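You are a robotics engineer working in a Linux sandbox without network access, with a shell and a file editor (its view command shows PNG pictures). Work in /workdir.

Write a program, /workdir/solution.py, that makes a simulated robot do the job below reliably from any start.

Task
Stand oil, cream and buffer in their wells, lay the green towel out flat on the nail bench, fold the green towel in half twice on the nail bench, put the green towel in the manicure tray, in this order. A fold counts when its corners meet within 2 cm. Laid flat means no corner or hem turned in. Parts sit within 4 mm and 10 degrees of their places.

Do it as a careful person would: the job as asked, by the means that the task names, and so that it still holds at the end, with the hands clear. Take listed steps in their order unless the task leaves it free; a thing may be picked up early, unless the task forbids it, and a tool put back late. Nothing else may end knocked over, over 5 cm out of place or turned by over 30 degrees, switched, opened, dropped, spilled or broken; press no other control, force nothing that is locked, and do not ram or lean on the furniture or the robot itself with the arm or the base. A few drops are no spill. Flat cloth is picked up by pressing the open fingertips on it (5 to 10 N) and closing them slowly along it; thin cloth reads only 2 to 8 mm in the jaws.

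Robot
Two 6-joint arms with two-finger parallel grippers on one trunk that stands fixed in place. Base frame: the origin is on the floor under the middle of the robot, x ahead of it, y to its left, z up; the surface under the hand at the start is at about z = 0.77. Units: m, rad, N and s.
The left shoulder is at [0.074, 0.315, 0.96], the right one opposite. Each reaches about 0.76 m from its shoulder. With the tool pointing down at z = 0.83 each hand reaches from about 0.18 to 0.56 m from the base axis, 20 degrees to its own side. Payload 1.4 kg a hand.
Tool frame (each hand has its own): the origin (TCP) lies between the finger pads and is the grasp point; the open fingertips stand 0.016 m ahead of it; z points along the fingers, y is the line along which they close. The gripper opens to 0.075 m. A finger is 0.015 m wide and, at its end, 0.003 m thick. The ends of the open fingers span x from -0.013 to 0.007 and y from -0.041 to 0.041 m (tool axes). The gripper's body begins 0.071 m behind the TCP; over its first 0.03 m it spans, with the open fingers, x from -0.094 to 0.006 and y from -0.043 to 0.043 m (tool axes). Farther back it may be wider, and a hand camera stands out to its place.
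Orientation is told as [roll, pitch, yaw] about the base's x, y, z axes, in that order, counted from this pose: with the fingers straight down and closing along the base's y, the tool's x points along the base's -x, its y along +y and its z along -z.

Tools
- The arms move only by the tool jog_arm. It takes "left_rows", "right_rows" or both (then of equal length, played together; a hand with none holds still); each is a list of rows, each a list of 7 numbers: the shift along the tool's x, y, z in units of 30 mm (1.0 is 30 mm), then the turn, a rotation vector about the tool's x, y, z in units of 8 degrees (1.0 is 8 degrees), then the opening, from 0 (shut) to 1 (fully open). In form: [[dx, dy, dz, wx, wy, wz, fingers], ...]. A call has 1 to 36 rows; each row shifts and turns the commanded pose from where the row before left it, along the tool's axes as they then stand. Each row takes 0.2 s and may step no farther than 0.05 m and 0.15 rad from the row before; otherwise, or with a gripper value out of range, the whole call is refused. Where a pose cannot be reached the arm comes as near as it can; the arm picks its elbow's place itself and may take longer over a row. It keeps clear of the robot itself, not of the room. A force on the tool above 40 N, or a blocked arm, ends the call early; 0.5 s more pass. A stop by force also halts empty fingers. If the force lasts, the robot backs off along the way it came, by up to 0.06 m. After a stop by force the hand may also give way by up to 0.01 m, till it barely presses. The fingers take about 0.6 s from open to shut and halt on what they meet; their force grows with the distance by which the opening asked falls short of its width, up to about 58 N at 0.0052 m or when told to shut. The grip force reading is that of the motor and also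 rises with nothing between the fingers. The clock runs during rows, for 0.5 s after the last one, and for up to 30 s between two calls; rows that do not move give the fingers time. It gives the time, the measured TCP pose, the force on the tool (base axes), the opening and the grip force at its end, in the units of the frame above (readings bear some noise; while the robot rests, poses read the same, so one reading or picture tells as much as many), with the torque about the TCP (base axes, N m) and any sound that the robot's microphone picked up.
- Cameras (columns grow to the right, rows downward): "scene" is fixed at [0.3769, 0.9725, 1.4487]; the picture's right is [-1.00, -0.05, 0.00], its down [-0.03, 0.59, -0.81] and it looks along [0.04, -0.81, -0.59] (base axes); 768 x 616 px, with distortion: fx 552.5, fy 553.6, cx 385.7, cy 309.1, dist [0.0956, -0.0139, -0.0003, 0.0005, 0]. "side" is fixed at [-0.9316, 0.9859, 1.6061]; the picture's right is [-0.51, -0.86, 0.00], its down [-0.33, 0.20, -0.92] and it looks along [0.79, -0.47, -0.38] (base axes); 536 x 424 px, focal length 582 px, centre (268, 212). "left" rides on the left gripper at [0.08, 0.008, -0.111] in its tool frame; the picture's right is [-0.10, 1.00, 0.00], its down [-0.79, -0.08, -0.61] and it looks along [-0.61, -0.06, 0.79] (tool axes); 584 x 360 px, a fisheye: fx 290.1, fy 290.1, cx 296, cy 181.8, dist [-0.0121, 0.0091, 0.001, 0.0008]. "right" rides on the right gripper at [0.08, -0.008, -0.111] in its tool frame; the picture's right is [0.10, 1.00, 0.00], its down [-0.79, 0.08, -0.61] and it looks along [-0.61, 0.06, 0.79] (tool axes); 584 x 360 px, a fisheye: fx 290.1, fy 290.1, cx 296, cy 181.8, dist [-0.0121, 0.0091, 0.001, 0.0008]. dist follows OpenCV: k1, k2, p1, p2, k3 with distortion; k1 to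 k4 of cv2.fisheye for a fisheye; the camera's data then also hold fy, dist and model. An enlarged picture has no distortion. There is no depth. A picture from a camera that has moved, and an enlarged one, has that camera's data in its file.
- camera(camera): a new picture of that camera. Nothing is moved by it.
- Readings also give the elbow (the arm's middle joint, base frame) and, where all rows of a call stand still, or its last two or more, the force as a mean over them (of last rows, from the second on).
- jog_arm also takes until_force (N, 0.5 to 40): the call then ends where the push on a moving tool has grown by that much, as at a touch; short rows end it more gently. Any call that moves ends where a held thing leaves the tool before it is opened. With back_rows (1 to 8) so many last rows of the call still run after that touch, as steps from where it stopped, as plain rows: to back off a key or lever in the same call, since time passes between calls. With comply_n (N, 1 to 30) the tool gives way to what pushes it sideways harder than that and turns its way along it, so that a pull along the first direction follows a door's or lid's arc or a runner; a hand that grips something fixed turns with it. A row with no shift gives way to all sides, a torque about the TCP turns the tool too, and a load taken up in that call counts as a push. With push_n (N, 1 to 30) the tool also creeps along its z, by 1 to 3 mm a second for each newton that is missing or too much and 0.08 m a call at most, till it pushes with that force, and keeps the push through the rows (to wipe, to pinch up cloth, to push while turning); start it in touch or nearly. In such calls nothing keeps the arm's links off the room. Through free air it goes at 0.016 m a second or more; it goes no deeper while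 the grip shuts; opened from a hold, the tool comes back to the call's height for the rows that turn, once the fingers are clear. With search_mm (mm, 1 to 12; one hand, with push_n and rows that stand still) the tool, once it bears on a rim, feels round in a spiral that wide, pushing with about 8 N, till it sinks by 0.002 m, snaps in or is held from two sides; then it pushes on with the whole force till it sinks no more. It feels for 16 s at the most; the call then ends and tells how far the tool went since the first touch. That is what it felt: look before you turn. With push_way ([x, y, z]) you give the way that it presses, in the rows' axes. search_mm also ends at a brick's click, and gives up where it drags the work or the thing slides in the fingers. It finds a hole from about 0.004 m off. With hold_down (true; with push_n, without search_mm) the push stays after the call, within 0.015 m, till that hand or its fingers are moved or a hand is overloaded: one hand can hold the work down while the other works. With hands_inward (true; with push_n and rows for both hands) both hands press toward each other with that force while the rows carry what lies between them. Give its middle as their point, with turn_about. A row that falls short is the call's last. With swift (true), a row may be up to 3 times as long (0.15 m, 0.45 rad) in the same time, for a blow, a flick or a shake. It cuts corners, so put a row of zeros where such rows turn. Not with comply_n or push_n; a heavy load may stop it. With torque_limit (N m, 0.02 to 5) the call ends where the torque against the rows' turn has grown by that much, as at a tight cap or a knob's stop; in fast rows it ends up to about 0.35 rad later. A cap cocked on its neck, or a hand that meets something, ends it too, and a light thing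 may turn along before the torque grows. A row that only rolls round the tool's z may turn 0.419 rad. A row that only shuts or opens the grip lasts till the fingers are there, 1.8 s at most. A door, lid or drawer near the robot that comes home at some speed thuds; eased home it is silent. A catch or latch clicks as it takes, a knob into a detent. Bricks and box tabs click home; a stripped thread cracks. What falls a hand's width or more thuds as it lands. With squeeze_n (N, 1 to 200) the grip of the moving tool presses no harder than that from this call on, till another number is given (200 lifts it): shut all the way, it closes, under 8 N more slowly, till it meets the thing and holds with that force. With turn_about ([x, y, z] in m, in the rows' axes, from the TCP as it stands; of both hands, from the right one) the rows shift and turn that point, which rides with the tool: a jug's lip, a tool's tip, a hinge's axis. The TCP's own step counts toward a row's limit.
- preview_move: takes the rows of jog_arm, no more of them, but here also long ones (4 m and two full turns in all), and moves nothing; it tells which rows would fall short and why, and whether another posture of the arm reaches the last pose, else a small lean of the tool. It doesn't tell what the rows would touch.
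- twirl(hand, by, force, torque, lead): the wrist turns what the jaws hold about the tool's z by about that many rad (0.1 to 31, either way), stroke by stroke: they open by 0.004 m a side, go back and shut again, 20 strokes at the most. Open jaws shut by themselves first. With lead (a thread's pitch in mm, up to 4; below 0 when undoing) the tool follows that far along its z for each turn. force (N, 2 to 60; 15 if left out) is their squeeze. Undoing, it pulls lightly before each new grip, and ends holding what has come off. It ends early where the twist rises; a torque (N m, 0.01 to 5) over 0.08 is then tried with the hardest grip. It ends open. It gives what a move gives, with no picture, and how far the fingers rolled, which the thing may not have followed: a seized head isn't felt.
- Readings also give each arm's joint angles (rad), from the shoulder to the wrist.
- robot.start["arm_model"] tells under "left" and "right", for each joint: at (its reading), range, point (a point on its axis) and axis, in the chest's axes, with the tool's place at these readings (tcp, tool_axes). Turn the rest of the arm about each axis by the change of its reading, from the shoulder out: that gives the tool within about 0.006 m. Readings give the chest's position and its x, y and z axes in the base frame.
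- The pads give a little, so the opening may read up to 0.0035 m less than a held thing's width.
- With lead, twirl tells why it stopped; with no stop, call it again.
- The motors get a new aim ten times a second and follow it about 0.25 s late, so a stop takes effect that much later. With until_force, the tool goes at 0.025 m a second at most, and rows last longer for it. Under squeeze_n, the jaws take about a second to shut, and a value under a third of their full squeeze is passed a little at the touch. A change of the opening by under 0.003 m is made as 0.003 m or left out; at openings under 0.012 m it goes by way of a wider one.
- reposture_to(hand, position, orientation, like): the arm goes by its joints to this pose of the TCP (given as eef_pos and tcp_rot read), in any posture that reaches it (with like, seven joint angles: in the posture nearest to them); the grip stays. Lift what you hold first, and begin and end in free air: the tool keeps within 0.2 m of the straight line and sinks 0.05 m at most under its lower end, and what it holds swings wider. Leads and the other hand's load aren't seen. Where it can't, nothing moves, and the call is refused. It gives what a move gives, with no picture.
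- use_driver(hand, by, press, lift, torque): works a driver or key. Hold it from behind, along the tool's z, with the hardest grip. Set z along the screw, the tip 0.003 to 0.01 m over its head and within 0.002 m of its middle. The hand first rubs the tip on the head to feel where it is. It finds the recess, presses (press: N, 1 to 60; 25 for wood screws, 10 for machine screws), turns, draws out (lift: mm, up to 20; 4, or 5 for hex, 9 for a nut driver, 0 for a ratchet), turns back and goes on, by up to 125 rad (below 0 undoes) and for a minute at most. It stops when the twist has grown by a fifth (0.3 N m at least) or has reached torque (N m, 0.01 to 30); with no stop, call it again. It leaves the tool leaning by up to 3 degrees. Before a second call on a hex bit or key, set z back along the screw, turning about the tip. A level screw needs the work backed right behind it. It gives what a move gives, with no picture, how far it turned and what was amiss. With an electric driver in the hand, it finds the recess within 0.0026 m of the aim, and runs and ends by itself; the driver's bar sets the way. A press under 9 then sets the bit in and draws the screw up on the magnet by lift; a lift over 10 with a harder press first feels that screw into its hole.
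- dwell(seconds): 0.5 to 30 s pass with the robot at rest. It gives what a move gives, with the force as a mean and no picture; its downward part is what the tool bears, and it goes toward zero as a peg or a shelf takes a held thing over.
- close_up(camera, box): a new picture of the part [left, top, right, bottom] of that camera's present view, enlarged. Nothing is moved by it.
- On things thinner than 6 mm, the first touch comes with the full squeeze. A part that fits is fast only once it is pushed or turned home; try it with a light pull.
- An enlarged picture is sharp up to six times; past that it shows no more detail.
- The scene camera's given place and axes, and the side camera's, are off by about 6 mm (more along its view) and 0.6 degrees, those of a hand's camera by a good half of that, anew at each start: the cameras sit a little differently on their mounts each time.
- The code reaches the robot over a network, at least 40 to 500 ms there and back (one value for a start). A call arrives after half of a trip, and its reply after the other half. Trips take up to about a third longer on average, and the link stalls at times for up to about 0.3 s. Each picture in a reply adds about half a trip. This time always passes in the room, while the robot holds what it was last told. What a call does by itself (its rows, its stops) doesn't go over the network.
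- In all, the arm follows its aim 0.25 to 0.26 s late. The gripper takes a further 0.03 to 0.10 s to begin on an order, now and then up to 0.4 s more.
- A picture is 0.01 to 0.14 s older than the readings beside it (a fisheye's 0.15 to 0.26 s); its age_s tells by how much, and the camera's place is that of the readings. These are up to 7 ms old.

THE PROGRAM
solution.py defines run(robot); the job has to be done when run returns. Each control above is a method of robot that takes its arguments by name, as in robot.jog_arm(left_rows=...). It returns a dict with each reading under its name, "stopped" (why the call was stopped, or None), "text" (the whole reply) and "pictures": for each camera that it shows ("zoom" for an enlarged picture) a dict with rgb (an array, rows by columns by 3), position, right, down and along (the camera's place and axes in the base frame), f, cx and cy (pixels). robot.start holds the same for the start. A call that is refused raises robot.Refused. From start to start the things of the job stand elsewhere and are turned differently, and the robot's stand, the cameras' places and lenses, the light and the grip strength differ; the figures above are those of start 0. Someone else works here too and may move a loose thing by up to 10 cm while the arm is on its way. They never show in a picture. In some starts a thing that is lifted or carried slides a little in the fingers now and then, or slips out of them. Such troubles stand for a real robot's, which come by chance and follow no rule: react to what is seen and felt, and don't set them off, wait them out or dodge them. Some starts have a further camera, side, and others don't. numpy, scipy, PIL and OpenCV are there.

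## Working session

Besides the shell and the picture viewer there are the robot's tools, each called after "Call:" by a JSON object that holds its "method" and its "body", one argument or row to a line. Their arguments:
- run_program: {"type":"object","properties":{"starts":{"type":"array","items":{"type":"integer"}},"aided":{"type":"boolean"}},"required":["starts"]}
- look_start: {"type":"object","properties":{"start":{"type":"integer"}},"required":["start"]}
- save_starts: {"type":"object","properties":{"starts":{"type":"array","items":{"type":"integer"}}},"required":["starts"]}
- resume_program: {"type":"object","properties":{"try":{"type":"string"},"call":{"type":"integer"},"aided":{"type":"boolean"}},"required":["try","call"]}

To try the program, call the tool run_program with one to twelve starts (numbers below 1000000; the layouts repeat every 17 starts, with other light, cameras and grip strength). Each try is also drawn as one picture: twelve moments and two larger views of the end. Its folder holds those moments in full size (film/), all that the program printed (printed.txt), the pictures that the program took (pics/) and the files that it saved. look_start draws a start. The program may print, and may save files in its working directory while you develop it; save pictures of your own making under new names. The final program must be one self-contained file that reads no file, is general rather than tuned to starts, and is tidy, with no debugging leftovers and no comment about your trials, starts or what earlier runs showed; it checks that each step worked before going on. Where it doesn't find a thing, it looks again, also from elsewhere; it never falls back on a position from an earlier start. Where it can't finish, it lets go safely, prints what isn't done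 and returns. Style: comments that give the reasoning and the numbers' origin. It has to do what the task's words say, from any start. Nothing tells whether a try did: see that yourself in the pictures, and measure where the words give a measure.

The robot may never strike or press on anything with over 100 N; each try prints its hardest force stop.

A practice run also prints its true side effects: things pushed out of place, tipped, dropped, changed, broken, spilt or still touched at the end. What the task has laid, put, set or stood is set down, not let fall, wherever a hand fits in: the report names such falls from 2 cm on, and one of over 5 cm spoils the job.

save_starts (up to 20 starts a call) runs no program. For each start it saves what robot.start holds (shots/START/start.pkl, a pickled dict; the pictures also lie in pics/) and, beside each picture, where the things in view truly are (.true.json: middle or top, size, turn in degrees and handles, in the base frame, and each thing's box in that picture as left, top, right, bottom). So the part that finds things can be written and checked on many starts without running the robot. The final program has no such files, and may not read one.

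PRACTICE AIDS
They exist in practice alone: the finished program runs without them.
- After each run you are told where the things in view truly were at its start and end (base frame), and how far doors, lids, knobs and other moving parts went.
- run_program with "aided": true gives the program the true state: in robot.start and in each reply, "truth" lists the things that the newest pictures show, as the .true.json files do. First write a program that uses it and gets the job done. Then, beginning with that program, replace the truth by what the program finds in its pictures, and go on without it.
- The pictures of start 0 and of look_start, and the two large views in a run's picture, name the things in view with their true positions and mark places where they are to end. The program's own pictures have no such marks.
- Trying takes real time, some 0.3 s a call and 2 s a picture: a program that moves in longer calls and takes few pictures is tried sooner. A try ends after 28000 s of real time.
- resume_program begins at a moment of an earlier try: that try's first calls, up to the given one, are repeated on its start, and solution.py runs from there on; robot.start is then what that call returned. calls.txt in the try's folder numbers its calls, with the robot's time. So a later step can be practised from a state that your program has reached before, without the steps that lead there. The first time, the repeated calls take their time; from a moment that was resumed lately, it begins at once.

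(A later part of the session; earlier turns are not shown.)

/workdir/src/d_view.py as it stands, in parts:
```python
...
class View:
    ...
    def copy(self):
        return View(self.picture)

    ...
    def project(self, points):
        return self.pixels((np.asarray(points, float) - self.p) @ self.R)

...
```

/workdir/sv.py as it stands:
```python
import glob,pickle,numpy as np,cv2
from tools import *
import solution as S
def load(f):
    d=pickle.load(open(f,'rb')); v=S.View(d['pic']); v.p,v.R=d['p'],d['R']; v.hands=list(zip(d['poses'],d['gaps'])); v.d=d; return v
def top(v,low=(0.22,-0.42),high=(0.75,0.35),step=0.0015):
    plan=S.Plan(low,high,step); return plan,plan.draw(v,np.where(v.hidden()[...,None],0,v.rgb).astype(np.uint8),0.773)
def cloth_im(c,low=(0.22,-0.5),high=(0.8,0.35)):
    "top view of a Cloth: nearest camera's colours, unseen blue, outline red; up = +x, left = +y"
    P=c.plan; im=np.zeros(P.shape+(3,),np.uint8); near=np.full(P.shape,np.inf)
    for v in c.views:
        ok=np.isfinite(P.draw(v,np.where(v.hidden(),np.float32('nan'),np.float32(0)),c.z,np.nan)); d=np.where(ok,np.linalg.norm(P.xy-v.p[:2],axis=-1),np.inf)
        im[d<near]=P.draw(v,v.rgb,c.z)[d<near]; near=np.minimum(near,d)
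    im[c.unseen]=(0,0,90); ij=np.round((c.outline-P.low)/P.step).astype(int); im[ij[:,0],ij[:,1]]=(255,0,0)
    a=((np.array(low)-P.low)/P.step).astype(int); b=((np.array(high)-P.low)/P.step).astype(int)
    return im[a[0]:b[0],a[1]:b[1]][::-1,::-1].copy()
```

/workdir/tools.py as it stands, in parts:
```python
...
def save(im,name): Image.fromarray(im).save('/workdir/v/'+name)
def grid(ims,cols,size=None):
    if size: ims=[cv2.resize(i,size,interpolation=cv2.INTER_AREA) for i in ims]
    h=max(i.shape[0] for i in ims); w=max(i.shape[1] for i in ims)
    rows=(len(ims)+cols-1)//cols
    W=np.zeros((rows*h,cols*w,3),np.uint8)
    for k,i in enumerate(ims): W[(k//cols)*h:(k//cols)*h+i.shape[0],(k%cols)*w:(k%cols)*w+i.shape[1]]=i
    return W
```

```bash
cd /workdir; cat src/j_spread.py src/k_fold.py src/x_dev.py src/x_f1.py src/x_run.py build.sh
```

```text
class Spreader:
    """Lays the towel out flat, with its long sides along the bench.

    Whatever the towel hangs from, its lowest point is a true corner, and when it is then drawn down onto the bench
    that corner trails, flat and free. So each lay hands over a corner to pinch for the next.
    """

    LEFT = np.array([0.0, 1.0])

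    def __init__(self, hands):
        self.hands, self.rig, self.bench = hands, hands.rig, hands.bench

    def grab(self, seen):
        """Take the heap anywhere with the right hand, well inside its outline."""
        hands, arm, home = self.hands, self.rig.right, self.bench.place(0.08, -0.15)[:2]
        self.rig.park(self.rig.left)
        xy = seen.plan.xy[seen.mask].mean(0) if seen.area > 0.004 else self.bench.place(0.12, -0.25)[:2]
        for _ in range(3):
            cloth = hands.survey({arm: xy})
            if cloth.area < 0.004:
                raise Lost("the towel is not in sight")
            deep = cloth.plan.xy[cloth.inside > min(0.035, 0.9 * cloth.inside.max())]
            xy, R = hands.grasp(arm, cloth, deep[np.argmin(np.linalg.norm(deep - home, axis=1))], 0.05, self.LEFT)
            arm.grip = 0.05 / 0.075
            hands.travel({arm: hands.pose(at(xy, BENCH_Z + 0.1), R)}, 0.9)
            # Someone may have moved it while the arm was on its way.
            if cloth.plan.value(Cloth([self.rig.look(arm)]).inside, xy) > 0.015 and hands.take({arm: (xy, R, (0, 0))}, 0.008):
                hands.holding[arm] = np.zeros(2)
                return
        raise Lost("the towel does not come up in the fingers")

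    def drag(self):
        """Hang the towel from the right hand and draw it down to the right. Returns the way to its trailing end."""
        arm, place = self.rig.right, self.bench.place
        # It hangs as far to the left as the arm gets, and comes down in front of the extractor.
        v = next((v for v in np.arange(0.14, 0, -0.02)
                  if arm.least_lean(place(0.13, v, 0.49), arm.outward(place(0.13, v)), most=1.5) is not None), 0.0)
        top, end = place(0.13, v, 0.49), place(0.10, max(v - 0.5, -0.41), 0.02)
        self.hands.carry({arm: [(arm.tip() + [0, 0, 0.12], arm.yaw()), (top, None)]}, 0.25, rest=3)
        log(' hung', round(v, 2), mm(arm.gap), tw())
        self.hands.carry({arm: [(end, 0.0)]})
        log(' dragged', tw())
        return unit((top - end)[:2])

    def trailing(self, arm, near, pointing, yaw=None):
        """Look for the corner that trails this way, at about this place."""
        cloth = self.hands.survey({arm: near[:2]}, yaw=yaw)
        return cloth, cloth.extreme(pointing, near[:2], 0.22)

    def change_corner(self, near, pointing):
        """Let go of the towel and take it with the right hand by a trailing corner."""
        hands, arm = self.hands, self.rig.right
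        hands.release(list(hands.holding), 0.04)
        self.rig.park(self.rig.left)
        cloth, corner = self.trailing(arm, near, pointing)
        hands.pinch(cloth, {arm: (corner, pointing, -np.array(pointing))})

    def lay_outward(self, span, depth, far, middle=0.0):
        """Draw the towel, which hangs so deep, over the bench's edge and down: the edge combs its lower end back."""
        reach = min(depth + 0.035, far)
        self.hands.stretched(span, [(0.08, 0.12), (0.06, depth + 0.05), (-0.035, depth + 0.05)], 0.2, 3, middle)
        log(' hangs', mm(span), tw())
        self.hands.stretched(span, [(-0.035, depth - 0.03), (0.1, depth - 0.07), (reach, 0.025 + 1.2 * (depth + 0.035 - reach)),
                                    (reach, 0.025)], middle=middle)
        log(' laid out', tw())

    def take_long_hem(self):
        """With a corner in the right hand, get hold of both ends of a long hem. Else the right hand has another corner.

        With the opposite corner in the left hand, the other two hang down as flaps and then trail when laid. The one
        that trails farthest lies free, and its long hem runs to the hand on the other side.
        """
        hands, (left, right), place = self.hands, self.rig.arms, self.bench.place
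        pointing = self.drag()
        grip = right.tip()
        cloth, corner = self.trailing(left, grip[:2] + 0.38 * pointing, pointing)
        log(' length', mm(dist(corner, grip[:2])))
        # Much less than the diagonal means that the towel is caught in itself, or is not held at a corner.
        if dist(corner, grip[:2]) < 0.375:
            self.change_corner(corner - 0.03 * pointing, pointing)
            return False
        hands.carry({right: [(grip + at(0.025 * pointing, 0), 0.0)]})
        hands.pinch(cloth, {left: (corner, pointing, -pointing)})
        span = dist(corner, grip[:2]) - 0.045
        self.lay_outward(span, LONG * SHORT / np.hypot(LONG, SHORT), 0.28)
        # The scene camera sees the front of the bench under the arms.
        seen = Cloth([self.rig.look(None, [place(u, v) for u in (-0.05, 0.3) for v in (-0.3, 0.3)])])
        u, v = seen.extreme([-1, 0]) - place(0, 0)[:2]
        if u < 0.045:
            hands.stretched(span, [(min(0.33 - u, 0.32), 0.025)])
        arm, pointing = (left, [-1, 0.3]) if v > 0 else (right, [-1, -0.3])
        hands.release([arm])
        cloth, corner = self.trailing(arm, place(max(u, 0.05), v), pointing, yaw=0.0)
        hem = self.rig.other(arm).tip()[:2] - corner
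        log(' apex', mm([u, v]), mm(corner - place(0, 0)[:2]), mm(hem))
        if not (cloth.is_corner(corner) and np.linalg.norm(hem) > 0.24):
            self.change_corner(corner, pointing)
            return False
        hands.pinch(cloth, {arm: (corner, pointing, hem)})
        return True

    def take_corner(self, cloth):
        """Take the towel by a corner with the right hand: one that lies free, or else one that a drag brings out."""
        arm = self.rig.right
        for pointing in ([-1, -1], [-1, 0], [-1, 1]) if cloth.area > 0.45 * LONG * SHORT else ():
            corner = cloth.extreme(pointing)
            if cloth.is_corner(corner) and corner[0] > self.bench.edge + 0.01:
                self.rig.park(self.rig.left)
                return self.hands.pinch(cloth, {arm: (corner, pointing, -np.array(pointing))})
        self.grab(cloth)
        pointing = self.drag()
        self.change_corner(arm.tip()[:2] + 0.27 * pointing, pointing)

    def near_hem(self, cloth):
        """What pinch() needs to take both ends of the hem next to the robot, or None if no long hem lies there."""
        pointing = {arm: np.array([-1.0, arm.side]) for arm in self.rig.arms}
        corners = {arm: cloth.extreme(pointing[arm]) for arm in pointing}
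        log('near hem', mm(dist(*corners.values())), [cloth.is_corner(c) for c in corners.values()])
        if cloth.area < 0.7 * LONG * SHORT or dist(*corners.values()) < LONG - 0.04:
            return None
        return {arm: (corners[arm], pointing[arm], corners[self.rig.other(arm)] - corners[arm]) for arm in corners}

    def lay_inward(self):
        """Hang the towel over the place of its far hem and draw it down toward the robot."""
        hands = self.hands
        hands.stretched(hands.span(LONG), [(0.1, 0.15), (0.25, SHORT + 0.03), (0.345, SHORT + 0.02)], 0.2, rest=3)
        log(' hangs', tw())
        # A shallow descent at the touch drags the lower hem a little, so that it cannot curl under.
        hands.stretched(hands.span(LONG), [(0.27, SHORT - 0.035), (0.13, 0.12), (0.04, 0.02), (0.035, 0.006)], 0.12)
        log(' down', [mm(a.tip()) for a in self.rig.arms], tw())
        hands.release(self.rig.arms, hands.OPENING, {arm: (0, arm.side, 0) for arm in self.rig.arms})

    def inspect(self):
        return self.hands.survey({arm: self.bench.place(0.09, 0.17 * arm.side) for arm in self.rig.arms}, yaw=0.0)

    @staticmethod
    def is_flat(cloth):
        """A corner or hem that is turned in leaves a gap in the rectangle, or makes it short."""
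        corners = cloth.rectangle()
        sides = dist(corners[0], corners[1]), dist(corners[1], corners[2])
        log('inspect', mm(sides), 'short', mm(cloth.shortfall(corners)), 'area %.3f' % (cloth.area / LONG / SHORT), tw())
        return abs(sides[0] - LONG) < 0.012 and abs(sides[1] - SHORT) < 0.01 and cloth.shortfall(corners) < 0.009

    def run(self):
        """Returns the towel lying flat."""
        hands, cloth, inward = self.hands, self.hands.overview(), False
        for _ in range(12):
            try:
                hem = self.near_hem(cloth)
                if hem:
                    hands.pinch(cloth, hem)
                else:
                    self.take_corner(cloth)
                    if not any(self.take_long_hem() for _ in range(3)):
                        raise Lost("the towel does not hang open")
                # Each long hem in turn gets to hang free and to trail.
                if hem and inward:
                    self.lay_inward()
                else:
                    self.lay_outward(hands.span(LONG), SHORT - 0.012, 0.3)
                    hands.release(self.rig.arms)
                inward = not (hem and inward)
                cloth = self.inspect()
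                if self.is_flat(cloth):
                    return cloth
                checkpoint(self.rig, 'laid%d' % _)  #DEV
            except Lost as lost:
                log('LOST', lost)
                hands.put_down()
                cloth = hands.overview()
            if self.rig.reply['time'] > TMAX: break  #DEV
        raise Trouble("the towel does not lie flat")

class Folder:
    """Folds the flat towel twice and puts it in the tray."""

    INSET = 0.03    # how far from the short hems the first fold is pinched
    STAGGER = 0.007  # by so much the half that comes to lie on top would overhang the other

    def __init__(self, spreader):
        self.spreader, self.hands, self.rig, self.bench = spreader, spreader.hands, spreader.rig, spreader.bench
        # The once folded towel is laid where the right hand reaches both its ends, clear of the tray.
        self.home = np.array([self.bench.edge + 0.09, min(-0.115, self.bench.tray_side - LONG / 2 - 0.042)])

    @staticmethod
    def axes(cloth):
        """The middle of the towel's rectangle, the way of its longer sides (to the left), and its length and width."""
        a, b, c, _ = corners = cloth.rectangle()
        long, short = sorted([a - b, c - b], key=np.linalg.norm, reverse=True)
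        return corners.mean(0), unit(long) * np.sign(long[1]), np.linalg.norm(long), np.linalg.norm(short)

    def hover(self, places, opening, height=0.05):
        """Bring the open fingers over places, each given with the tool's axes."""
        for arm in places:
            arm.grip = opening / 0.075
        self.hands.travel({arm: self.hands.slanted(arm, at(xy, BENCH_Z + height), R) for arm, (xy, R) in places.items()}, 0.9)

    def lift(self, plans, height, least, press=Hands.PRESS):
        """Pinch up the towel where its top lies so high; the jaws have to read at least so much."""
        hands = self.hands
        hands.holding = {arm: np.zeros(2) for arm in hands.take(plans, press, BENCH_Z + height, 0.0015)}
        if min(arm.gap for arm in plans) < least:
            raise Lost("the towel does not come up in the fingers")

    def first_fold(self, cloth):
        """Long hem onto long hem, with both hands.

        A pinch leaves a ripple that would spoil the corners' meeting, so the towel is pinched on the line of the fold.
        Lifted, its halves hang side by side with their corners free, and they are drawn down onto the bench together.
        """
        hands, rig = self.hands, self.rig
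        middle, along, _, _ = self.axes(cloth)
        ahead = way(heading(along) - np.pi / 2)
        places = {}
        for arm in rig.arms:
            xy = middle + arm.side * along * (LONG / 2 - self.INSET)
            places[arm] = xy, hands.steady(arm, [at(xy, BENCH_Z + h) for h in (-0.01, 0.03)], heading(-arm.side * along))
        self.hover(places, hands.OPENING)
        for arm, (xy, R) in places.items():
            centre = Cloth([rig.look(arm)]).centre(xy, ahead, 0.018)
            C = corners(); ends = C[np.argsort(C[:, 1] * arm.side)[2:], :2]  #DEV
            log(' centre', arm.name, mm(centre - xy), 'true', mm(np.dot(ends.mean(0) - centre, ahead)), mm(dist(*ends)))
            places[arm] = centre + self.STAGGER / 2 * ahead, R
        self.lift({arm: (xy, R, (0, 0)) for arm, (xy, R) in places.items()}, 0.003, 0.003)
        span, depth = dist(*(xy for xy, _ in places.values())), SHORT / 2 - hands.OPENING / 2
        routes = {}
        for arm, (xy, R) in places.items():
            end, R = np.array([self.bench.edge + 0.04, self.home[1] + arm.side * span / 2]), rot_z(-heading(ahead)) @ R
            # The way down is shallow while the hems touch, so that both halves trail and neither can splay forward.
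            routes[arm] = [hands.slanted(arm, at(xy, BENCH_Z + depth + 0.02), places[arm][1])] + [
                hands.slanted(arm, at(end + [back, 0], BENCH_Z + h), R, 0.35) for back, h in (
                    (depth + 0.05, depth + 0.025), (depth + 0.04, depth + 0.01), (depth - 0.025, depth - 0.025),
                    (0.03, 0.035), (0, 0.012))]
        hands.convey({arm: route[:2] for arm, route in routes.items()}, 0.12, rest=3)
        log(' hangs', [mm(a.gap) for a in rig.arms], [mm(a.tip()) for a in rig.arms], [round(np.degrees(a.lean())) for a in rig.arms], tw())
        hands.convey({arm: route[2:] for arm, route in routes.items()}, 0.1)
        log(' down', [mm(a.tip()) for a in rig.arms], tw())
        hands.release(rig.arms, 0.04)

    def see_strip(self):
        return self.hands.survey({arm: self.home + [0, 0.16 * arm.side] for arm in self.rig.arms}, CLOTH_Z + 0.003, 0.0)

    def second_fold(self, cloth, outside=0.012, press=0.018, tilt=0.8):
        """Short hem onto short hem: the right hand turns the left half over like a page, and the other stays as it lies."""
        hands, rig, arm, opening = self.hands, self.rig, self.rig.right, self.hands.OPENING
        along = self.axes(cloth)[1]
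        start, goal = (cloth.extreme(rot_z(-side * np.pi / 4)[:2, :2] @ along * side) for side in (1, -1))
        along = unit(start - goal)
        ahead = way(heading(along) - np.pi / 2)
        yaw, xy = heading(ahead), start - 0.058 * ahead - along * (opening / 2 - outside)
        first = -0.08 * (outside > 0)
        lean = hands.least_lean(arm, [(at(xy + 0.01 * along, BENCH_Z + h), yaw, first) for h in (-0.01, 0.04)])
        R = hands.tilted(yaw, lean, first)
        rig.park(rig.left)
        self.hover({arm: (xy, R)}, opening)
        near = Cloth([rig.look(arm)], CLOTH_Z + 0.003)
        log(' ends', mm(start), mm(goal), 'near', mm(near.extreme(ahead + along, start, 0.05) - start), 'true', mm(off_corner(start)), mm(off_corner(goal)), 'hem', mm(near.border(xy - 0.02 * along, along, 0.012) - start), tw())
        start = near.extreme(ahead + along, start, 0.05)
        xy = near.border(xy - 0.02 * along, along, 0.012) - along * (opening / 2 - outside)
        self.lift({arm: (xy, R, -along * opening / 2)}, 0.005, 0.0062, press)
        # The arc keeps inside the circle round the fold, so that the lower half is never pulled at.
        spot = hands.pinched[arm]
        over = lambda xy, h, tilt: hands.pose(at(xy, BENCH_Z + h), hands.tilted(yaw, lean, tilt))
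        hands.convey({arm: [over(spot - s * along, h, 0.0) for s, h in ((0.05, 0.06), (0.14, 0.095), (0.21, 0.095))]}, 0.1)
        # The pinch may have dragged the towel along. The pinched spot is to end on its mirror image in the fold's line.
        moved = Cloth([rig.look(arm)], CLOTH_Z + 0.003).extreme(ahead - along, goal, 0.06) - goal
        end = spot - 2 * along * np.dot(spot - moved - (start + goal) / 2, along)
        log(' moved', mm(moved), 'true off', mm(off_corner(goal + moved)), tw())
        route = [over(end + s * along, h, share * tilt) for s, h, share in ((0.06, 0.075, 0.6), (0.02, 0.04, 1), (0, 0.016, 1))]
        hands.convey({arm: route}, 0.1)
        rig.settle({arm: route[-1]}, 0.003, 1)
        log(' down', mm(arm.gap), mm(arm.tip() - at(end, BENCH_Z)), tw(), snap(rig, 'down', None, around(arm.tip(), 0, 0.1)))
        # Freed, the pinched hem springs open. The lower finger is then drawn out from under it.
        hands.release([arm], 0.055, {arm: UP}, at(-0.06 * along, 0.01))

    def see_packet(self):
        return self.hands.survey({self.rig.right: self.home - [0, 0.1]}, CLOTH_Z + 0.008, 0.0)

    def into_tray(self, cloth, tray, opening=0.055):
        """Take the packet by its fold, which holds all layers together, and draw it over the rim into the open part."""
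        hands, rig, arm = self.hands, self.rig, self.rig.left
        middle, along, length, _ = self.axes(cloth)
        ahead = way(heading(along) - np.pi / 2)
        # One finger stands on the bench beside the fold and pushes it up against the other, which pins the packet.
        yaw, xy = heading(ahead), middle + along * (length / 2 + 0.012 - opening / 2)
        lean = hands.least_lean(arm, [(at(xy - along * back, BENCH_Z + h), yaw, -0.28)
                                      for back in (0, 0.04) for h in (-0.01, 0.04)])
        R = hands.tilted(yaw, lean, -0.28)
        rig.park(rig.right)
        self.hover({arm: (xy, R)}, opening, 0.06)
        near = Cloth([rig.look(arm)], BENCH_Z + 0.014)
        seen = near.border(xy - 0.03 * along, along, 0.02) + along * (0.012 - opening / 2)
        log(' fold', mm(seen - xy), 'lean', round(np.degrees(lean)))
        self.lift({arm: (seen, R, -along * opening / 2)}, 0.008, 0.006)
        lengthwise = way(wrap(tray.yaw - np.pi / 4, np.pi) + np.pi / 4)
        goal, put = tray.to_base(tray.OPEN_MIDDLE)[:2], heading(lengthwise) - np.pi / 2
        route = [hands.pose(at(hands.pinched[arm] + 0.05 * along, BENCH_Z + 0.05), R)] + [
            hands.pose(at(goal + s * lengthwise, BENCH_Z + h), hands.tilted(put, lean, -0.28))
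            for s, h in ((-0.25, 0.06), (-0.17, 0.065), (0.0, 0.06), (0.06, 0.045), (0.075, 0.022))]
        hands.convey({arm: route[:4]}, 0.12)
        log(' enters', mm(arm.gap), tw(), snap(rig, 'enter', None, around(arm.tip() - [0, 0.07, 0], -0.06, 0.0)))
        hands.convey({arm: route[4:]}, 0.1)
        log(' down', mm(arm.tip()), tw(), snap(rig, 'down', arm))
        hands.release([arm], 0.035, {arm: at(lengthwise, 0)})
        return hands.survey({arm: goal}, tray.FLOOR + 0.009)

# ---- development only
import pickle, time, os
np.set_printoptions(precision=4,suppress=True,linewidth=200)
RIG=[None]; LOG=[]; T0=time.time(); D=np.radians
def log(*a):
    r=RIG[0]
    with open('log.txt','a') as f: print('%6.1f %4d #%d'%(r.reply.get('time',0) if r else 0,time.time()-T0,r.robot.n if r else 0),*a,file=f)
def mm(v): return np.round(np.asarray(v)*1000,1)
def true(name,rig=None):
    for t in (rig or RIG[0]).robot.truth:
        if t['name']==name and 'top' not in t: return t
def keep(name,obj): pickle.dump(obj,open(name+'.pkl','wb'))
def cal_state(rig): return [(a.offset,a.shift,a.mount_turn,a.mount_shift) for a in rig.arms],rig.scene_turn,rig.scene_shift
def set_cal(rig,st):
    for a,s in zip(rig.arms,st[0]): a.offset,a.shift,a.mount_turn,a.mount_shift=s
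    rig.scene_turn,rig.scene_shift=st[1:]
class Rec:
    """counts calls, keeps the truth and the readings"""
    def __init__(s,robot,start=None,n=0):
        s.r=robot; s.start=start or robot.start; s.n=n; s.Refused=robot.Refused; s.truth=robot.start.get('truth',[]); s.rows=[]
    def __getattr__(s,name):
        f=getattr(s.r,name)
        def call(**k):
            r=f(**k); s.n+=1
            if r.get('truth'):
                new={(t['name'],'top' in t) for t in r['truth']}
                s.truth=list(r['truth'])+[t for t in s.truth if (t['name'],'top' in t) not in new]
            return r
        return call
def sid(robot):
    p=np.array(robot.start['pictures']['scene']['position']); return '%s'%('_'.join('%.4f'%v for v in p))
def checkpoint(rig,tag,**extra):
    st={k:v for k,v in rig.robot.start.items()}
    keep('ck_'+tag,dict(start=st,n=rig.robot.n,cal=cal_state(rig),cmd=[(a.command,a.grip) for a in rig.arms],**extra)); log('checkpoint',tag)
def resumed(robot,path):
    d=pickle.load(open(path,'rb')); rig=RIG[0]=Rig(Rec(robot,d['start'],d['n'])); set_cal(rig,d['cal'])
    now=robot.start if 'left_eef_pos' in robot.start else rig.robot.dwell(seconds=0.5)
    rig.take(now)
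    for a,c in zip(rig.arms,d['cmd']):
        a.command,a.grip=c if c[0] is not None else (a.q+a.SAG,c[1])
    return rig,d
def variant(name):
    k=0
    while True:
        try: os.close(os.open('/workdir/cache/var_%s_%d'%(name,k),os.O_CREAT|os.O_EXCL)); return k
        except FileExistsError: k+=1
def dev_setup(rig):
    """calibrate, or take it from the cache of this very start (development only)"""
    key='/workdir/cache/c_%s.pkl'%sid(rig.robot)
    if os.path.exists(key):
        st,tp,ty,bd,fence=pickle.load(open(key,'rb')); set_cal(rig,st); log('cached'); tray=Tray(tp[:2],ty)
        bench=Bench.__new__(Bench); bench.__dict__.update(bd); bench.extractor=Solid.__new__(Solid); bench.extractor.__dict__.update(bd['extractor'])
        for a in rig.arms: a.fence=fence
        bench.tray_side=tray.box(0)[:,1].min()
    else:
        tray,views=calibrate(rig); bench=Bench(views,tray)
        for a in rig.arms: a.fence[1]=bench.mirror_end
        data=pickle.dumps((cal_state(rig),tray.p,tray.yaw,dict(bench.__dict__,extractor=bench.extractor.__dict__),rig.left.fence)); open(key,'wb').write(data)
    T=true('manicure tray'); top=[t for t in rig.robot.truth if t['name']=='nail bench']
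    if T and top:
        turn=wrap(tray.yaw-D(T['yaw'])); GAUGE[:]=[rot_z(turn),tray.p-rot_z(turn)@at(T['centre'][:2],tray.p[2])]
        top=gauge(top[0]['top'])
        log('bench edge',mm(bench.edge-top[0]+0.215),'middle',mm(bench.middle-top[1]),'mirror',mm(bench.mirror_end-top[1]-0.26),'gauge %.1f'%np.degrees(turn))
    return tray,bench
GAUGE=[np.eye(3),np.zeros(3)]
def gauge(p): return np.asarray(p)@GAUGE[0].T+GAUGE[1]
def off_corner(xy): return np.linalg.norm(corners()[:,:2]-xy,axis=1).min() if true('green towel') else -1
_look=Rig.look
def look(self,arm=None,at_points=None):
    import sys
    return keepview(_look(self,arm,at_points),TAG.pop() if TAG else sys._getframe(1).f_code.co_name.strip('<>'))
Rig.look=look; TAG=[]
def corners(rig=None): return gauge(true('green towel',rig)['own_corners'])
def tw():
    t=true('green towel')
    return (str(np.round(corners()*1000-[0,0,770]).astype(int).tolist())+' open %.2f top %.3f'%(t['lies_open'],t['top_z'])+str({k:v for k,v in t.items() if k not in('name','centre','corners','top_z','own_corners','lies_open','box')} or '')) if t else ''
def keepview(v,tag):
    rig=RIG[0]; LOG.append(0)
    pickle.dump(dict(tag=tag,cam=v.arm.name if v.arm else 'scene',pic=v.picture,p=v.p,R=v.R,towel=true('green towel'),poses=[a.pose() for a in rig.arms],gaps=[a.gap for a in rig.arms],gauge=list(GAUGE)),open('s%03d_%s.pkl'%(len(LOG),tag),'wb')); return v
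def snap(rig,tag,arm=None,pts=None):
    if SNAP: TAG.append(tag); rig.look(arm,pts)
    return ''
SNAP=False
def resume_any(robot,n,call=0):
    st=pickle.load(open('/workdir/shots/%d/start.pkl'%n,'rb')); rig=RIG[0]=Rig(Rec(robot,st,call)); rig.tray,rig.bench=dev_setup(rig)
    rig.take(rig.robot.dwell(seconds=0.5))
    for a in rig.arms: a.command=a.q+a.SAG; a.grip=0.0 if a.gap<0.016 else min(a.gap/0.075,1)
    return rig

NAMES={'oil':'cuticle oil','cream':'hand cream','buffer':'nail buffer'}
def true_foot(item):
    t=true(NAMES[item.name]); return gauge(t['centre'])-[0,0,item.height/2] if t else None
def off_item(item):
    t=true(NAMES[item.name])
    if not t or item.foot is None: return None
    return list(mm(item.foot-true_foot(item)))+([round(np.degrees(wrap(item.yaw-heading(GAUGE[0][:,0])-D(t['yaw']),np.pi/2)),1)] if item.square else [])
def snap_item(rig,item,held):
    if not true(NAMES[item.name]): return ''
    snap(rig,'held',rig.left); p,R=rig.left.pose(); t=true(NAMES[item.name])
    return 'true-model %s %s'%(mm(true_foot(item)-p-R@held[0]),{k:v for k,v in t.items() if k not in('name','centre','size','box')})
SWEEP=1; TMAX=330

def guarded(f):
    def run(robot):
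        try: f(robot)
        except Trouble as t:
            import traceback; log('TROUBLE',t,[f.name for f in traceback.extract_tb(t.__traceback__)][2:]); print('trouble',t)
        except Exception as e:
            import traceback; open('log.txt','a').write(traceback.format_exc()); print('CRASH',repr(e)[:150])
        log('end')
    return run

def keep_sight(item,views,foot,axes,tray):
    LOG.append(0); t=true(NAMES[item.name])
    keep('g%03d_%s'%(len(LOG),item.name),dict(name=item.name,views=[dict(pic=v.picture,p=v.p,R=v.R,hands=v.hands) for v in views],foot=foot,axes=axes,tray=(tray.p,tray.yaw),true=true_foot(item),t=t)); return ''

def pairs():
    C=corners(); return 'pairs '+' '.join('%d%d:%s'%(a,b,np.round(1000*(C[a]-C[b])).astype(int).tolist()) for a,b in ((0,3),(1,2),(0,1),(3,2)) if dist(C[a],C[b])<0.15)+' max %.0f'%(1000*spread_of())
def spread_of():
    C=corners(); return max(dist(a,b) for a in C for b in C)
def resume_towel(robot,path):
    rig,d=resumed(robot,path); tray,bench=dev_setup(rig)
    hands=Hands(rig,bench,tray.solids()+[bench.extractor]); return rig,tray,bench,hands,Spreader(hands)
def around(p,h0=-0.25,h1=0.03): return [p+[a,b,h] for a in (-0.13,0.13) for b in (-0.15,0.15) for h in (h0,h1)]
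def packet(fo,cloth):
    middle,along,L,W=fo.axes(cloth)
    log('packet',mm(middle),mm([L,W]),'turn %.0f'%np.degrees(heading(along)-np.pi/2),tw()); log(pairs())
    return middle,along,L,W
def exp_C(fo,arm,cloth,op,press,z0,tray):
    hands,rig=fo.hands,fo.rig; middle,along,L,W=packet(fo,cloth)
    xy=middle; R=hands.steady(arm,[at(xy,BENCH_Z+h) for h in (-0.03,0.09)],heading(-arm.side*along))
    fo.hover({arm:(xy,R)},op,0.06)
    hands.take({arm:(xy,R,(0,0))},press,z=z0+0.012); hands.holding[arm]=np.zeros(2)
    if arm.gap>0.0115:
        hands.convey({arm:[hands.pose(at(xy,z0+0.075),R)]},0.1,rest=3)
    log(' hangs',mm(arm.gap),mm(arm.tip()),tw(),snap(rig,'hang',None,around(arm.tip(),-0.1)))
    hands.convey({arm:[hands.pose(at(xy,z0+0.012),R)]},0.1)
    hands.release([arm],op); return hands.survey({arm:xy},z0+0.009)
def unfold(fo,cloth):
    hands,rig,arm=fo.hands,fo.rig,fo.rig.right; middle,along,L,W=packet(fo,cloth); op=0.048; yaw=heading(along)-np.pi/2
    xy=middle-along*(L/2-0.012-op/2); spot=xy+along*op/2; end=spot+along*(0.41-2*0.06)
    stops=[(at(spot+s*(end-spot),BENCH_Z+h),yaw,0) for s,h in ((0.15,0.06),(0.5,0.1),(0.8,0.075),(0.94,0.04),(1,0.014))]
    R=hands.tilted(yaw,hands.least_lean(arm,stops+[(at(end+0.04*along,BENCH_Z+0.02),yaw,0)]),0)
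    fo.hover({arm:(xy,R)},op); fo.lift({arm:(xy,R,along*op/2)},0.012,0.002)
    hands.convey({arm:[hands.pose(t,R) for t,_,_ in stops]},0.1)
    log(' down',mm(arm.gap),tw()); hands.release([arm],0.055,{arm:at(along,0)})
@guarded
def run(robot):
    global SNAP
    rig,tray,bench,hands,sp=resume_towel(robot,'/workdir/runs/018_start12/ck_laid3.pkl')
    fo=Folder(sp)
    fo.first_fold(sp.inspect()); cloth=fo.see_strip(); packet(fo,cloth)
    SNAP=True
    for args in ((0.012,0.018),(-0.014,0.03)):
        try: fo.second_fold(cloth,*args); break
        except Lost as e:
            log('LOST',e); arm=rig.right
            hands.convey({arm:[hands.pose(at(hands.pinched[arm],BENCH_Z+0.008),arm.pose()[1])]},0.1) if arm.gap>hands.EMPTY else None
            hands.release([arm],0.048,{arm:(0,1,0)}); cloth=fo.see_strip(); packet(fo,cloth)
    cloth=fo.see_packet(); packet(fo,cloth)
    if spread_of()<0.06:
        cloth=fo.into_tray(cloth,Tray(tray.p[:2]-[0,0.26],tray.yaw)); packet(fo,cloth)

@guarded
def run(robot):
    global SWEEP
    rig=RIG[0]=Rig(Rec(robot))
    tray,bench=dev_setup(rig)
    hands=Hands(rig,bench,tray.solids()+[bench.extractor])
    Spreader(hands).run()
    checkpoint(rig,'flat')
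#!/bin/bash
cd /workdir; cat src/[a-w]_*.py src/x_dev.py ${@:-src/x_run.py} > solution.py; python3 -m py_compile solution.py && date
```

```bash
cd /workdir; ls runs | tail -5; cat runs/024_*/log.txt | cut -c1-330; ls runs/024_*/; cat lg.py sh2.py tv.py big.py | head -80
```

```text
020_start12
021_start12
022_start12
023_start12
024_start12
 299.6    5 #130 cached
 299.6    5 #130 bench edge -4.4 middle -37.0 mirror -3.9 gauge -0.1
 306.1   32 #135  centre left [-3.7 -0. ] true 2.2 272.4
 306.1   39 #136  centre right [-7.4 -0.1] true 6.6 264.1
 314.2   60 #141  press left [-1.1  0.9 -0.6] [-1.2  1.2  8. ] lean 0 yaw -90 open 48
 314.2   60 #141  press right [-0.1  0.3 -3.1] [3.2 2.2 7.6] lean 0 yaw -270 open 48
 322.4  109 #142  shut left [ 1.4  1.5 -1. ] 5.0 
 322.4  109 #142  shut right [-0.  -1.2 -3.6] 5.3 
 323.9  124 #143  took [('left', np.float64(4.8)), ('right', np.float64(5.0))] [[384, 241, 3], [382, -170, 3], [614, -168, 3], [617, 246, 3]] open 0.90 top 0.807
 327.6  150 #144  hangs [np.float64(4.8), np.float64(5.0)] [array([552.1,  52. , 913. ]), array([ 551.2, -285.8,  900.5])] [20, 19] [[546, 86, 22], [543, -315, 10], [549, -315, 15], [552, 88, 25]] open 0.14 top 0.929
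 330.8  174 #145  down [array([391.9,  61.8, 781.3]), array([ 393.2, -281.7,  784.5])] [[510, 96, 3], [510, -317, 3], [517, -314, 7], [517, 97, 7]] open 0.50 top 0.803
 340.1  207 #150 packet [ 454.3 -111.5] [419.1 143.8] turn 0 [[510, 96, 3], [510, -317, 3], [517, -314, 7], [517, 97, 7]] open 0.51 top 0.801
 340.1  207 #150 pairs 03:[-7, -1, -4] 12:[-7, -3, -4] max 414
 349.8  231 #153  ends [514.5  94.5] [ 510.8 -315.8] near [-0.8 -0.7] true 3.8 1.1 hem [-58.   0.] [[510, 96, 3], [510, -317, 3], [517, -314, 7], [517, 97, 7]] open 0.51 top 0.801
 357.2  250 #158  press right [-0.1 -0.3  1.3] [-0.2  0.7  9.4] lean 28 yaw -1 open 48
 360.4  275 #160  shut right [  4.9 -10.7   2.6] 7.0 
 362.0  284 #161  took [('right', np.float64(6.2))] [[499, 104, 26], [509, -303, 3], [517, -300, 7], [505, 101, 25]] open 0.48 top 0.820
 365.4  313 #163  moved [ 9.8 20.2] true off 5.3 [[487, -105, 98], [509, -303, 3], [517, -300, 7], [494, -106, 92]] open 0.30 top 0.884
 370.8  355 #166  down 4.8 [ 2.7  0.7 17.9] [[477, -241, 53], [511, -308, 3], [519, -305, 7], [514, -229, 46]] open 0.27 top 0.826 
 373.0  376 #168  open [[496, -223, 69], [511, -310, 3], [518, -307, 7], [516, -275, 31]] open 0.28 top 0.839 
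 378.4  397 #171 packet [ 449.2 -199.5] [219.  139.5] turn 0 [[512, -255, 37], [511, -310, 3], [518, -307, 6], [518, -278, 19]] open 0.29 top 0.807
 378.4  397 #171 pairs 03:[-7, 23, 18] 12:[-7, -3, -3] 01:[0, 55, 34] 32:[0, 29, 13] max 65
 378.4  397 #171 end
calls.txt
film
film.png
log.txt
pics
printed.txt
s001_survey.pkl
s002_survey.pkl
s003_first_fold.pkl
s004_first_fold.pkl
s005_survey.pkl
s006_survey.pkl
s007_second_fold.pkl
s008_shut.pkl
s009_second_fold.pkl
s010_down.pkl
s011_open.pkl
s012_survey.pkl
solution.py
import sys,re,glob
def short(l):
    l=re.sub(r'np\.(float|int)64\((.*?)\)',r'\2',l.rstrip()); l=re.sub(r'array\((.*?)\)',r'\1',l)
    l=re.sub(r"\{'box.*",'',l)
    if not FULL: l=re.sub(r'\[\[.*?\]\] ','',l)
    l=re.sub(r' +',' ',l); return l
FULL='-f' in sys.argv
a=[x for x in sys.argv[1:] if x!='-f']
pat=a[2] if len(a)>2 else '.'
for s in a[1].split(','):
  for f in sorted(glob.glob('runs/%s_start%s/log.txt'%(a[0],s))):
    print('==',f[5:-8])
    for l in open(f):
        if re.search(pat,l): l=short(l).split(' ',3 if l[0]==' ' else 2); print(l[1] if l[0]=='' else l[0],l[-1][:230])
"sh2.py RUN starts regex [cols]: top views (hand cameras) or plain pictures (scene), with true corners"
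import sys,re
from sv import *
run,starts,pat=sys.argv[1:4]; ims=[]; RAW='-r' in sys.argv
for n in starts.split(','):
    for f in sorted(glob.glob(f'runs/{run}_start{n}/s[0-9]*.pkl')):
        if not re.search(pat,f.split('/')[-1]): continue
        v=load(f); t=v.d['towel']; C=np.array(t['own_corners'])@v.d['gauge'][0].T+v.d['gauge'][1] if t else None
        if v.d['cam']=='scene' or RAW:
            z=400/v.rgb.shape[1]; im=cv2.resize(v.rgb,None,fx=z,fy=z,interpolation=cv2.INTER_AREA)[:300].copy(); uv=v.project(C)*z if t else []
        else:
            c=v.on_level(v.project(v.p+v.R@[0,-0.3,1]),0.773); P=S.Plan((c[0]-0.14,c[1]-0.24),(c[0]+0.22,c[1]+0.24),0.0012)
            im=P.draw(v,v.rgb,0.773)[::-1,::-1].copy(); uv=(np.array(P.shape)-1-(C[:,:2]-P.low)/P.step)[:,::-1] if t else []
        for k,q in enumerate(uv): cv2.putText(im,str(k),(int(q[0])-3,int(q[1])+4),0,0.4,(255,0,0),1)
        cv2.putText(im,n+' '+f.split('/')[-1][:-4]+' '+v.d['cam'][0],(4,14),0,0.5,(255,255,0),1); ims.append(im)
save(grid(ims,4),'a.png'); print(len(ims))
"tv.py RUN start regex [step]: big top views of the bench's middle"
import sys,re
from sv import *
run,starts,pat=sys.argv[1:4]; ims=[]; step=float(sys.argv[4]) if len(sys.argv)>4 else 0.0007
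for n in starts.split(','):
    for f in sorted(glob.glob(f'runs/{run}_start{n}/s[0-9]*.pkl')):
        if not re.search(pat,f.split('/')[-1]): continue
        v=load(f); t=v.d['towel']; C=np.array(t['own_corners'])@v.d['gauge'][0].T+v.d['gauge'][1]
        c=C.mean(0); P=S.Plan((C[:,0].min()-0.05,c[1]-0.27),(C[:,0].min()+0.30,c[1]+0.27),step)
        im=P.draw(v,v.rgb,0.776)[::-1,::-1].copy(); uv=(np.array(P.shape)-1-(C[:,:2]-P.low)/P.step)[:,::-1]
        for k,q in enumerate(uv): cv2.circle(im,(int(q[0]),int(q[1])),2,(255,0,0),-1); cv2.putText(im,str(k),(int(q[0])+3,int(q[1])+4),0,0.4,(255,0,0),1)
        cv2.putText(im,n+' '+f.split('/')[-1][:-4]+' '+v.d['cam'][0],(4,14),0,0.5,(255,255,0),1); ims.append(im)
save(grid(ims,2 if step<0.001 else 3 if step<0.0013 else 4),'a.png'); print(len(ims))
"big.py cols width file...: raw pictures, larger"
import sys
from sv import *
ims=[]; W=int(sys.argv[2])
for pat in sys.argv[3:]:
  for f in sorted(glob.glob('runs/'+pat+'*.pkl')):
    v=load(f); t=v.d['towel']; z=W/v.rgb.shape[1]; im=cv2.resize(v.rgb,None,fx=z,fy=z,interpolation=cv2.INTER_AREA if z<1 else cv2.INTER_CUBIC)
    if t:
        C=np.array(t['own_corners'])@v.d['gauge'][0].T+v.d['gauge'][1]
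        for k,q in enumerate(v.project(C)*z): cv2.putText(im,str(k),(int(q[0])-3,int(q[1])+4),0,0.4,(255,0,0),1)
    cv2.putText(im,f[5:-4],(4,14),0,0.45,(255,255,0),1); ims.append(im[:int(W*0.85)])
save(grid(ims,int(sys.argv[1])),'a.png'); print(len(ims))
```

```bash
cd /workdir; cat sv.py | head -40; python3 - <<'E'
from sv import *
ims=[]
for f in ('s012_survey','s009_second_fold','s010_down','s011_open'):
    v=load('runs/024_start12/'+f+'.pkl'); t=v.d['towel']; C=np.array(t['own_corners'])@v.d['gauge'][0].T+v.d['gauge'][1]
    uv=v.project(C); c=uv.mean(0) if f[:4]!='s012' else v.project([0.45,-0.2,0.78])
    w=130 if v.d['cam']!='scene' else 300
    x0,y0=int(max(c[0]-w,0)),int(max(c[1]-w*0.7,0)); crop=v.rgb[y0:y0+int(1.4*w),x0:x0+2*w]; z=760/crop.shape[1]
    im=cv2.resize(crop,None,fx=z,fy=z,interpolation=cv2.INTER_CUBIC)
    g=im.astype(float); g=np.clip((g-np.percentile(g,2))/(np.percentile(g,98)-np.percentile(g,2)),0,1)*255; im=g.astype(np.uint8).copy()
    for k,q in enumerate((uv-[x0,y0])*z): cv2.circle(im,(int(q[0]),int(q[1])),2,(255,0,0),-1); cv2.putText(im,str(k),(int(q[0])+3,int(q[1])+4),0,0.5,(255,0,0),1)
    ims.append(im)
save(grid(ims,2),'a.png')
E
```

```text
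import glob,pickle,numpy as np,cv2
from tools import *
import solution as S
def load(f):
    d=pickle.load(open(f,'rb')); v=S.View(d['pic']); v.p,v.R=d['p'],d['R']; v.hands=list(zip(d['poses'],d['gaps'])); v.d=d; return v
def top(v,low=(0.22,-0.42),high=(0.75,0.35),step=0.0015):
    plan=S.Plan(low,high,step); return plan,plan.draw(v,np.where(v.hidden()[...,None],0,v.rgb).astype(np.uint8),0.773)
def cloth_im(c,low=(0.22,-0.5),high=(0.8,0.35)):
    "top view of a Cloth: nearest camera's colours, unseen blue, outline red; up = +x, left = +y"
    P=c.plan; im=np.zeros(P.shape+(3,),np.uint8); near=np.full(P.shape,np.inf)
    for v in c.views:
        ok=np.isfinite(P.draw(v,np.where(v.hidden(),np.float32('nan'),np.float32(0)),c.z,np.nan)); d=np.where(ok,np.linalg.norm(P.xy-v.p[:2],axis=-1),np.inf)
        im[d<near]=P.draw(v,v.rgb,c.z)[d<near]; near=np.minimum(near,d)
    im[c.unseen]=(0,0,90); ij=np.round((c.outline-P.low)/P.step).astype(int); im[ij[:,0],ij[:,1]]=(255,0,0)
    a=((np.array(low)-P.low)/P.step).astype(int); b=((np.array(high)-P.low)/P.step).astype(int)
    return im[a[0]:b[0],a[1]:b[1]][::-1,::-1].copy()
```

View /workdir/v/a.png

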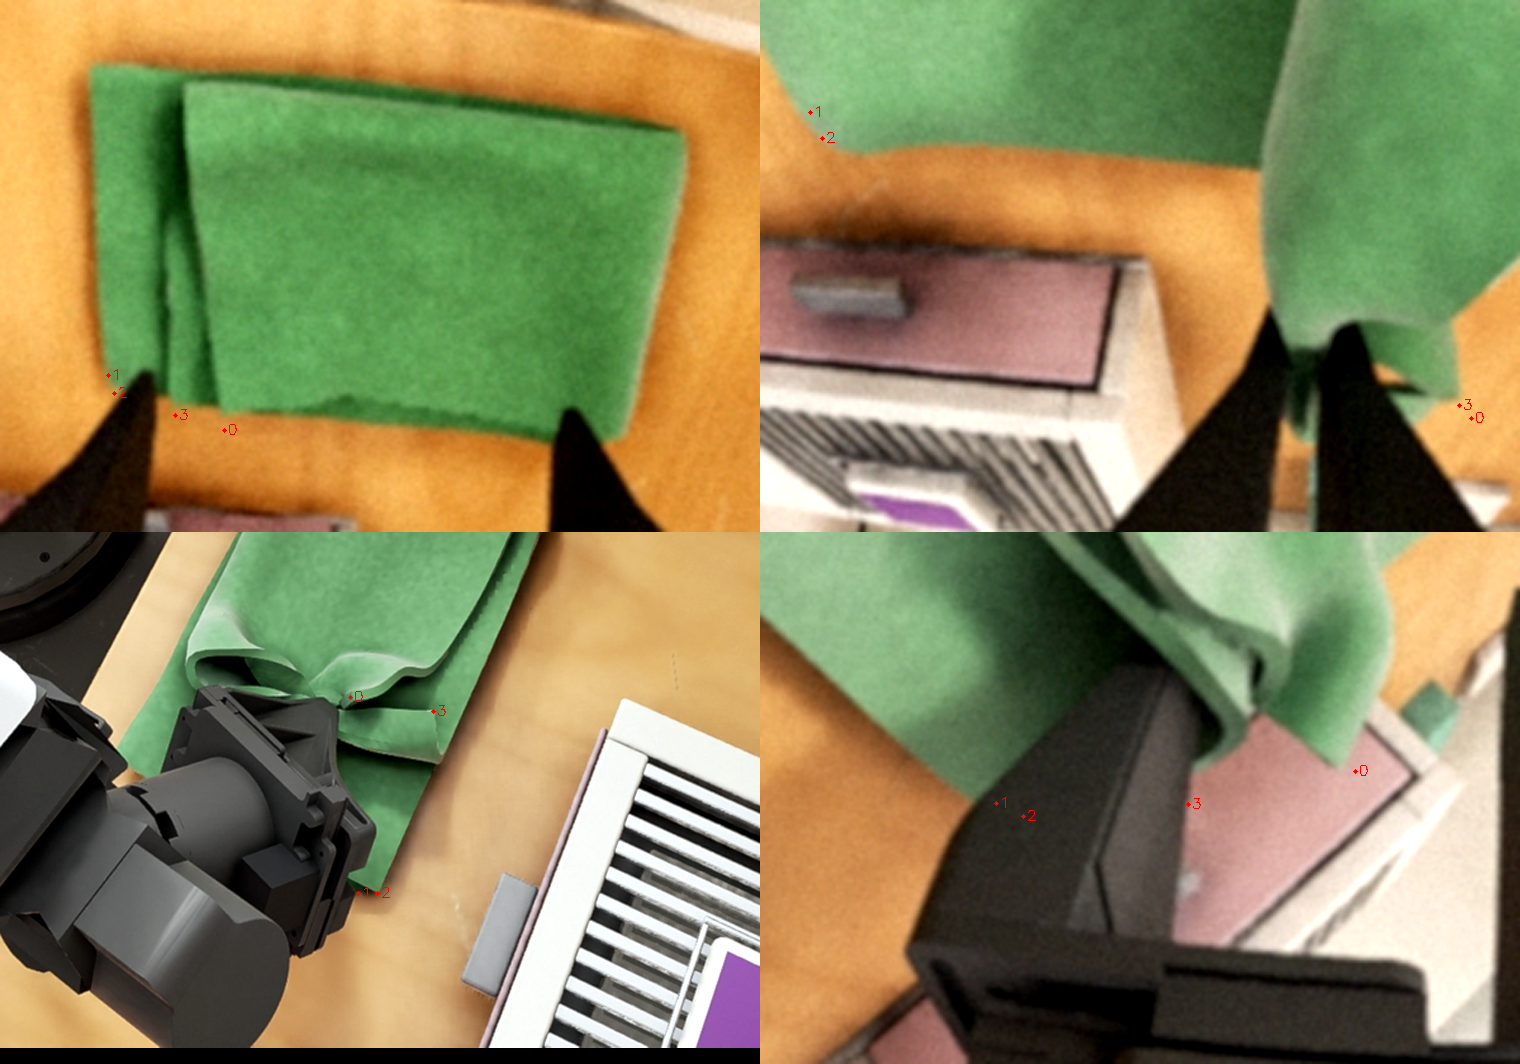

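```bash
cd /workdir; cut -c1-260 runs/022_*/log.txt | grep -E "packet|pairs|hangs|took|down" ; ls runs/022_start12/*.pkl | xargs -n1 basename | tr '\n' ' '; python3 big.py 3 520 '022_start12/s00[6-9]' '022_start12/s01[0-1]'
```

```text
 324.0  119 #143  took [('left', np.float64(4.5)), ('right', np.float64(4.8))] [[380, 241, 3], [382, -170, 3], [615, -167, 3], [614, 246, 3]] open 0.89 top 0.806
 327.0  139 #144  hangs [np.float64(4.5), np.float64(4.5)] [array([565.2, 200.6, 905.4]), array([ 565.9, -137.1,  901.1])] [[558, 234, 14], [567, -171, 11], [572, -170, 13], [564, 234, 16]] open 0.12 top 0.921  
 330.1  161 #145  down [array([401.8, 197.8, 785. ]), array([ 400.3, -142. ,  784.9])] [[514, 234, 3], [518, -179, 3], [525, -177, 7], [523, 234, 7]] open 0.49 top 0.803 
 338.6  187 #150 pairs 03:[-9, 0, -4] 12:[-7, -2, -4] max 413
 362.6  279 #159  took [('left', np.float64(8.1))] [[508, 217, 3], [512, -169, 3], [519, -168, 7], [517, 218, 7]] open 0.47 top 0.822
 367.7  313 #161  hangs 8.1 [439.4 255.6 999.3] [[472, 272, 29], [474, 257, 24], [497, 248, 40], [473, 284, 35]] open 0.09 top 1.017 
 372.6  337 #163  down [443.6  -7.9 789.2] [[469, 196, 8], [471, 193, 3], [497, 155, 7], [475, 198, 12]] open 0.27 top 0.809 
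 388.4  418 #167 packet [431.2  79.7] [228.1 144.7] turn 10 [[469, 197, 8], [471, 193, 3], [497, 155, 7], [475, 198, 12]] open 0.28 top 0.800
 388.4  418 #167 pairs 03:[-6, -1, -4] 12:[-26, 38, -4] 01:[-2, 4, 5] 32:[-22, 43, 5] max 50
 404.0  494 #174  took [('left', np.float64(8.1))] [[464, 193, 8], [466, 190, 3], [493, 151, 6], [470, 194, 12]] open 0.23 top 0.833
 406.5  527 #177  hangs 8.1 [437.8  81.5 913. ] [[411, 131, 20], [407, 125, 11], [449, 126, 8], [429, 141, 24]] open 0.13 top 0.946  
 409.8  552 #179  down [409.1  77.4 792. ] [[415, 144, 3], [405, 142, 4], [445, 134, 3], [434, 153, 3]] open 0.20 top 0.827 
 417.2  587 #183 packet [435.  87.] [216. 138.] turn 0 [[431, 149, 3], [420, 149, 6], [460, 136, 3], [451, 156, 3]] open 0.22 top 0.821
 417.2  587 #183 pairs 03:[-20, -7, 0] 12:[-40, 13, 3] 01:[11, 0, -3] 32:[-9, 20, 0] max 42
 434.2  704 #191  took [('left', np.float64(17.6))] [[472, 173, 3], [458, 173, 11], [473, 142, 6], [481, 163, 3]] open 0.15 top 0.848
 436.1  734 #193  hangs 17.6 [435.5  87.6 845.4] [[465, 178, 35], [450, 176, 44], [461, 142, 27], [472, 173, 35]] open 0.15 top 0.888 
 445.8  791 #198 packet [440.9  88.7] [215.3 134.3] turn -4 [[465, 180, 3], [455, 177, 3], [455, 143, 8], [474, 176, 3]] open 0.21 top 0.822
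 445.8  791 #198 pairs 03:[-9, 4, 0] 12:[0, 34, -5] 01:[10, 3, 0] 32:[19, 33, -5] max 39
 459.5  873 #206  took [('left', np.float64(8.1))] [[465, 181, 3], [455, 177, 3], [451, 147, 7], [478, 176, 3]] open 0.20 top 0.827
 464.0  913 #208  hangs 8.1 [453.9 288.6 989.9] [[501, 273, 32], [488, 272, 21], [517, 268, 47], [520, 283, 56]] open 0.07 top 1.018 
 468.7  953 #210  down [437.1  28.7 784.1] [[508, 223, 3], [497, 219, 3], [517, 189, 7], [519, 204, 10]] open 0.25 top 0.812 
 474.2  982 #214 packet [448.3 114.7] [223.7 151.3] turn -2 [[508, 226, 3], [496, 223, 3], [517, 193, 7], [519, 207, 10]] open 0.27 top 0.809
 474.2  982 #214 pairs 03:[-11, 19, -7] 12:[-21, 30, -4] 01:[12, 3, 0] 32:[2, 14, 3] max 37
s001_survey.pkl s002_survey.pkl s003_first_fold.pkl s004_first_fold.pkl s005_survey.pkl s006_survey.pkl s007_second_fold.pkl s008_shut.pkl s009_hang.pkl s010_down.pkl s011_survey.pkl s012_shut.pkl s013_hang.pkl s014_hang.pkl s015_down.pkl s016_survey.pkl s017_shut.pkl s018_hang.pkl s019_survey.pkl s020_shut.pkl s021_hang.pkl s022_down.pkl s023_survey.pkl 6
```

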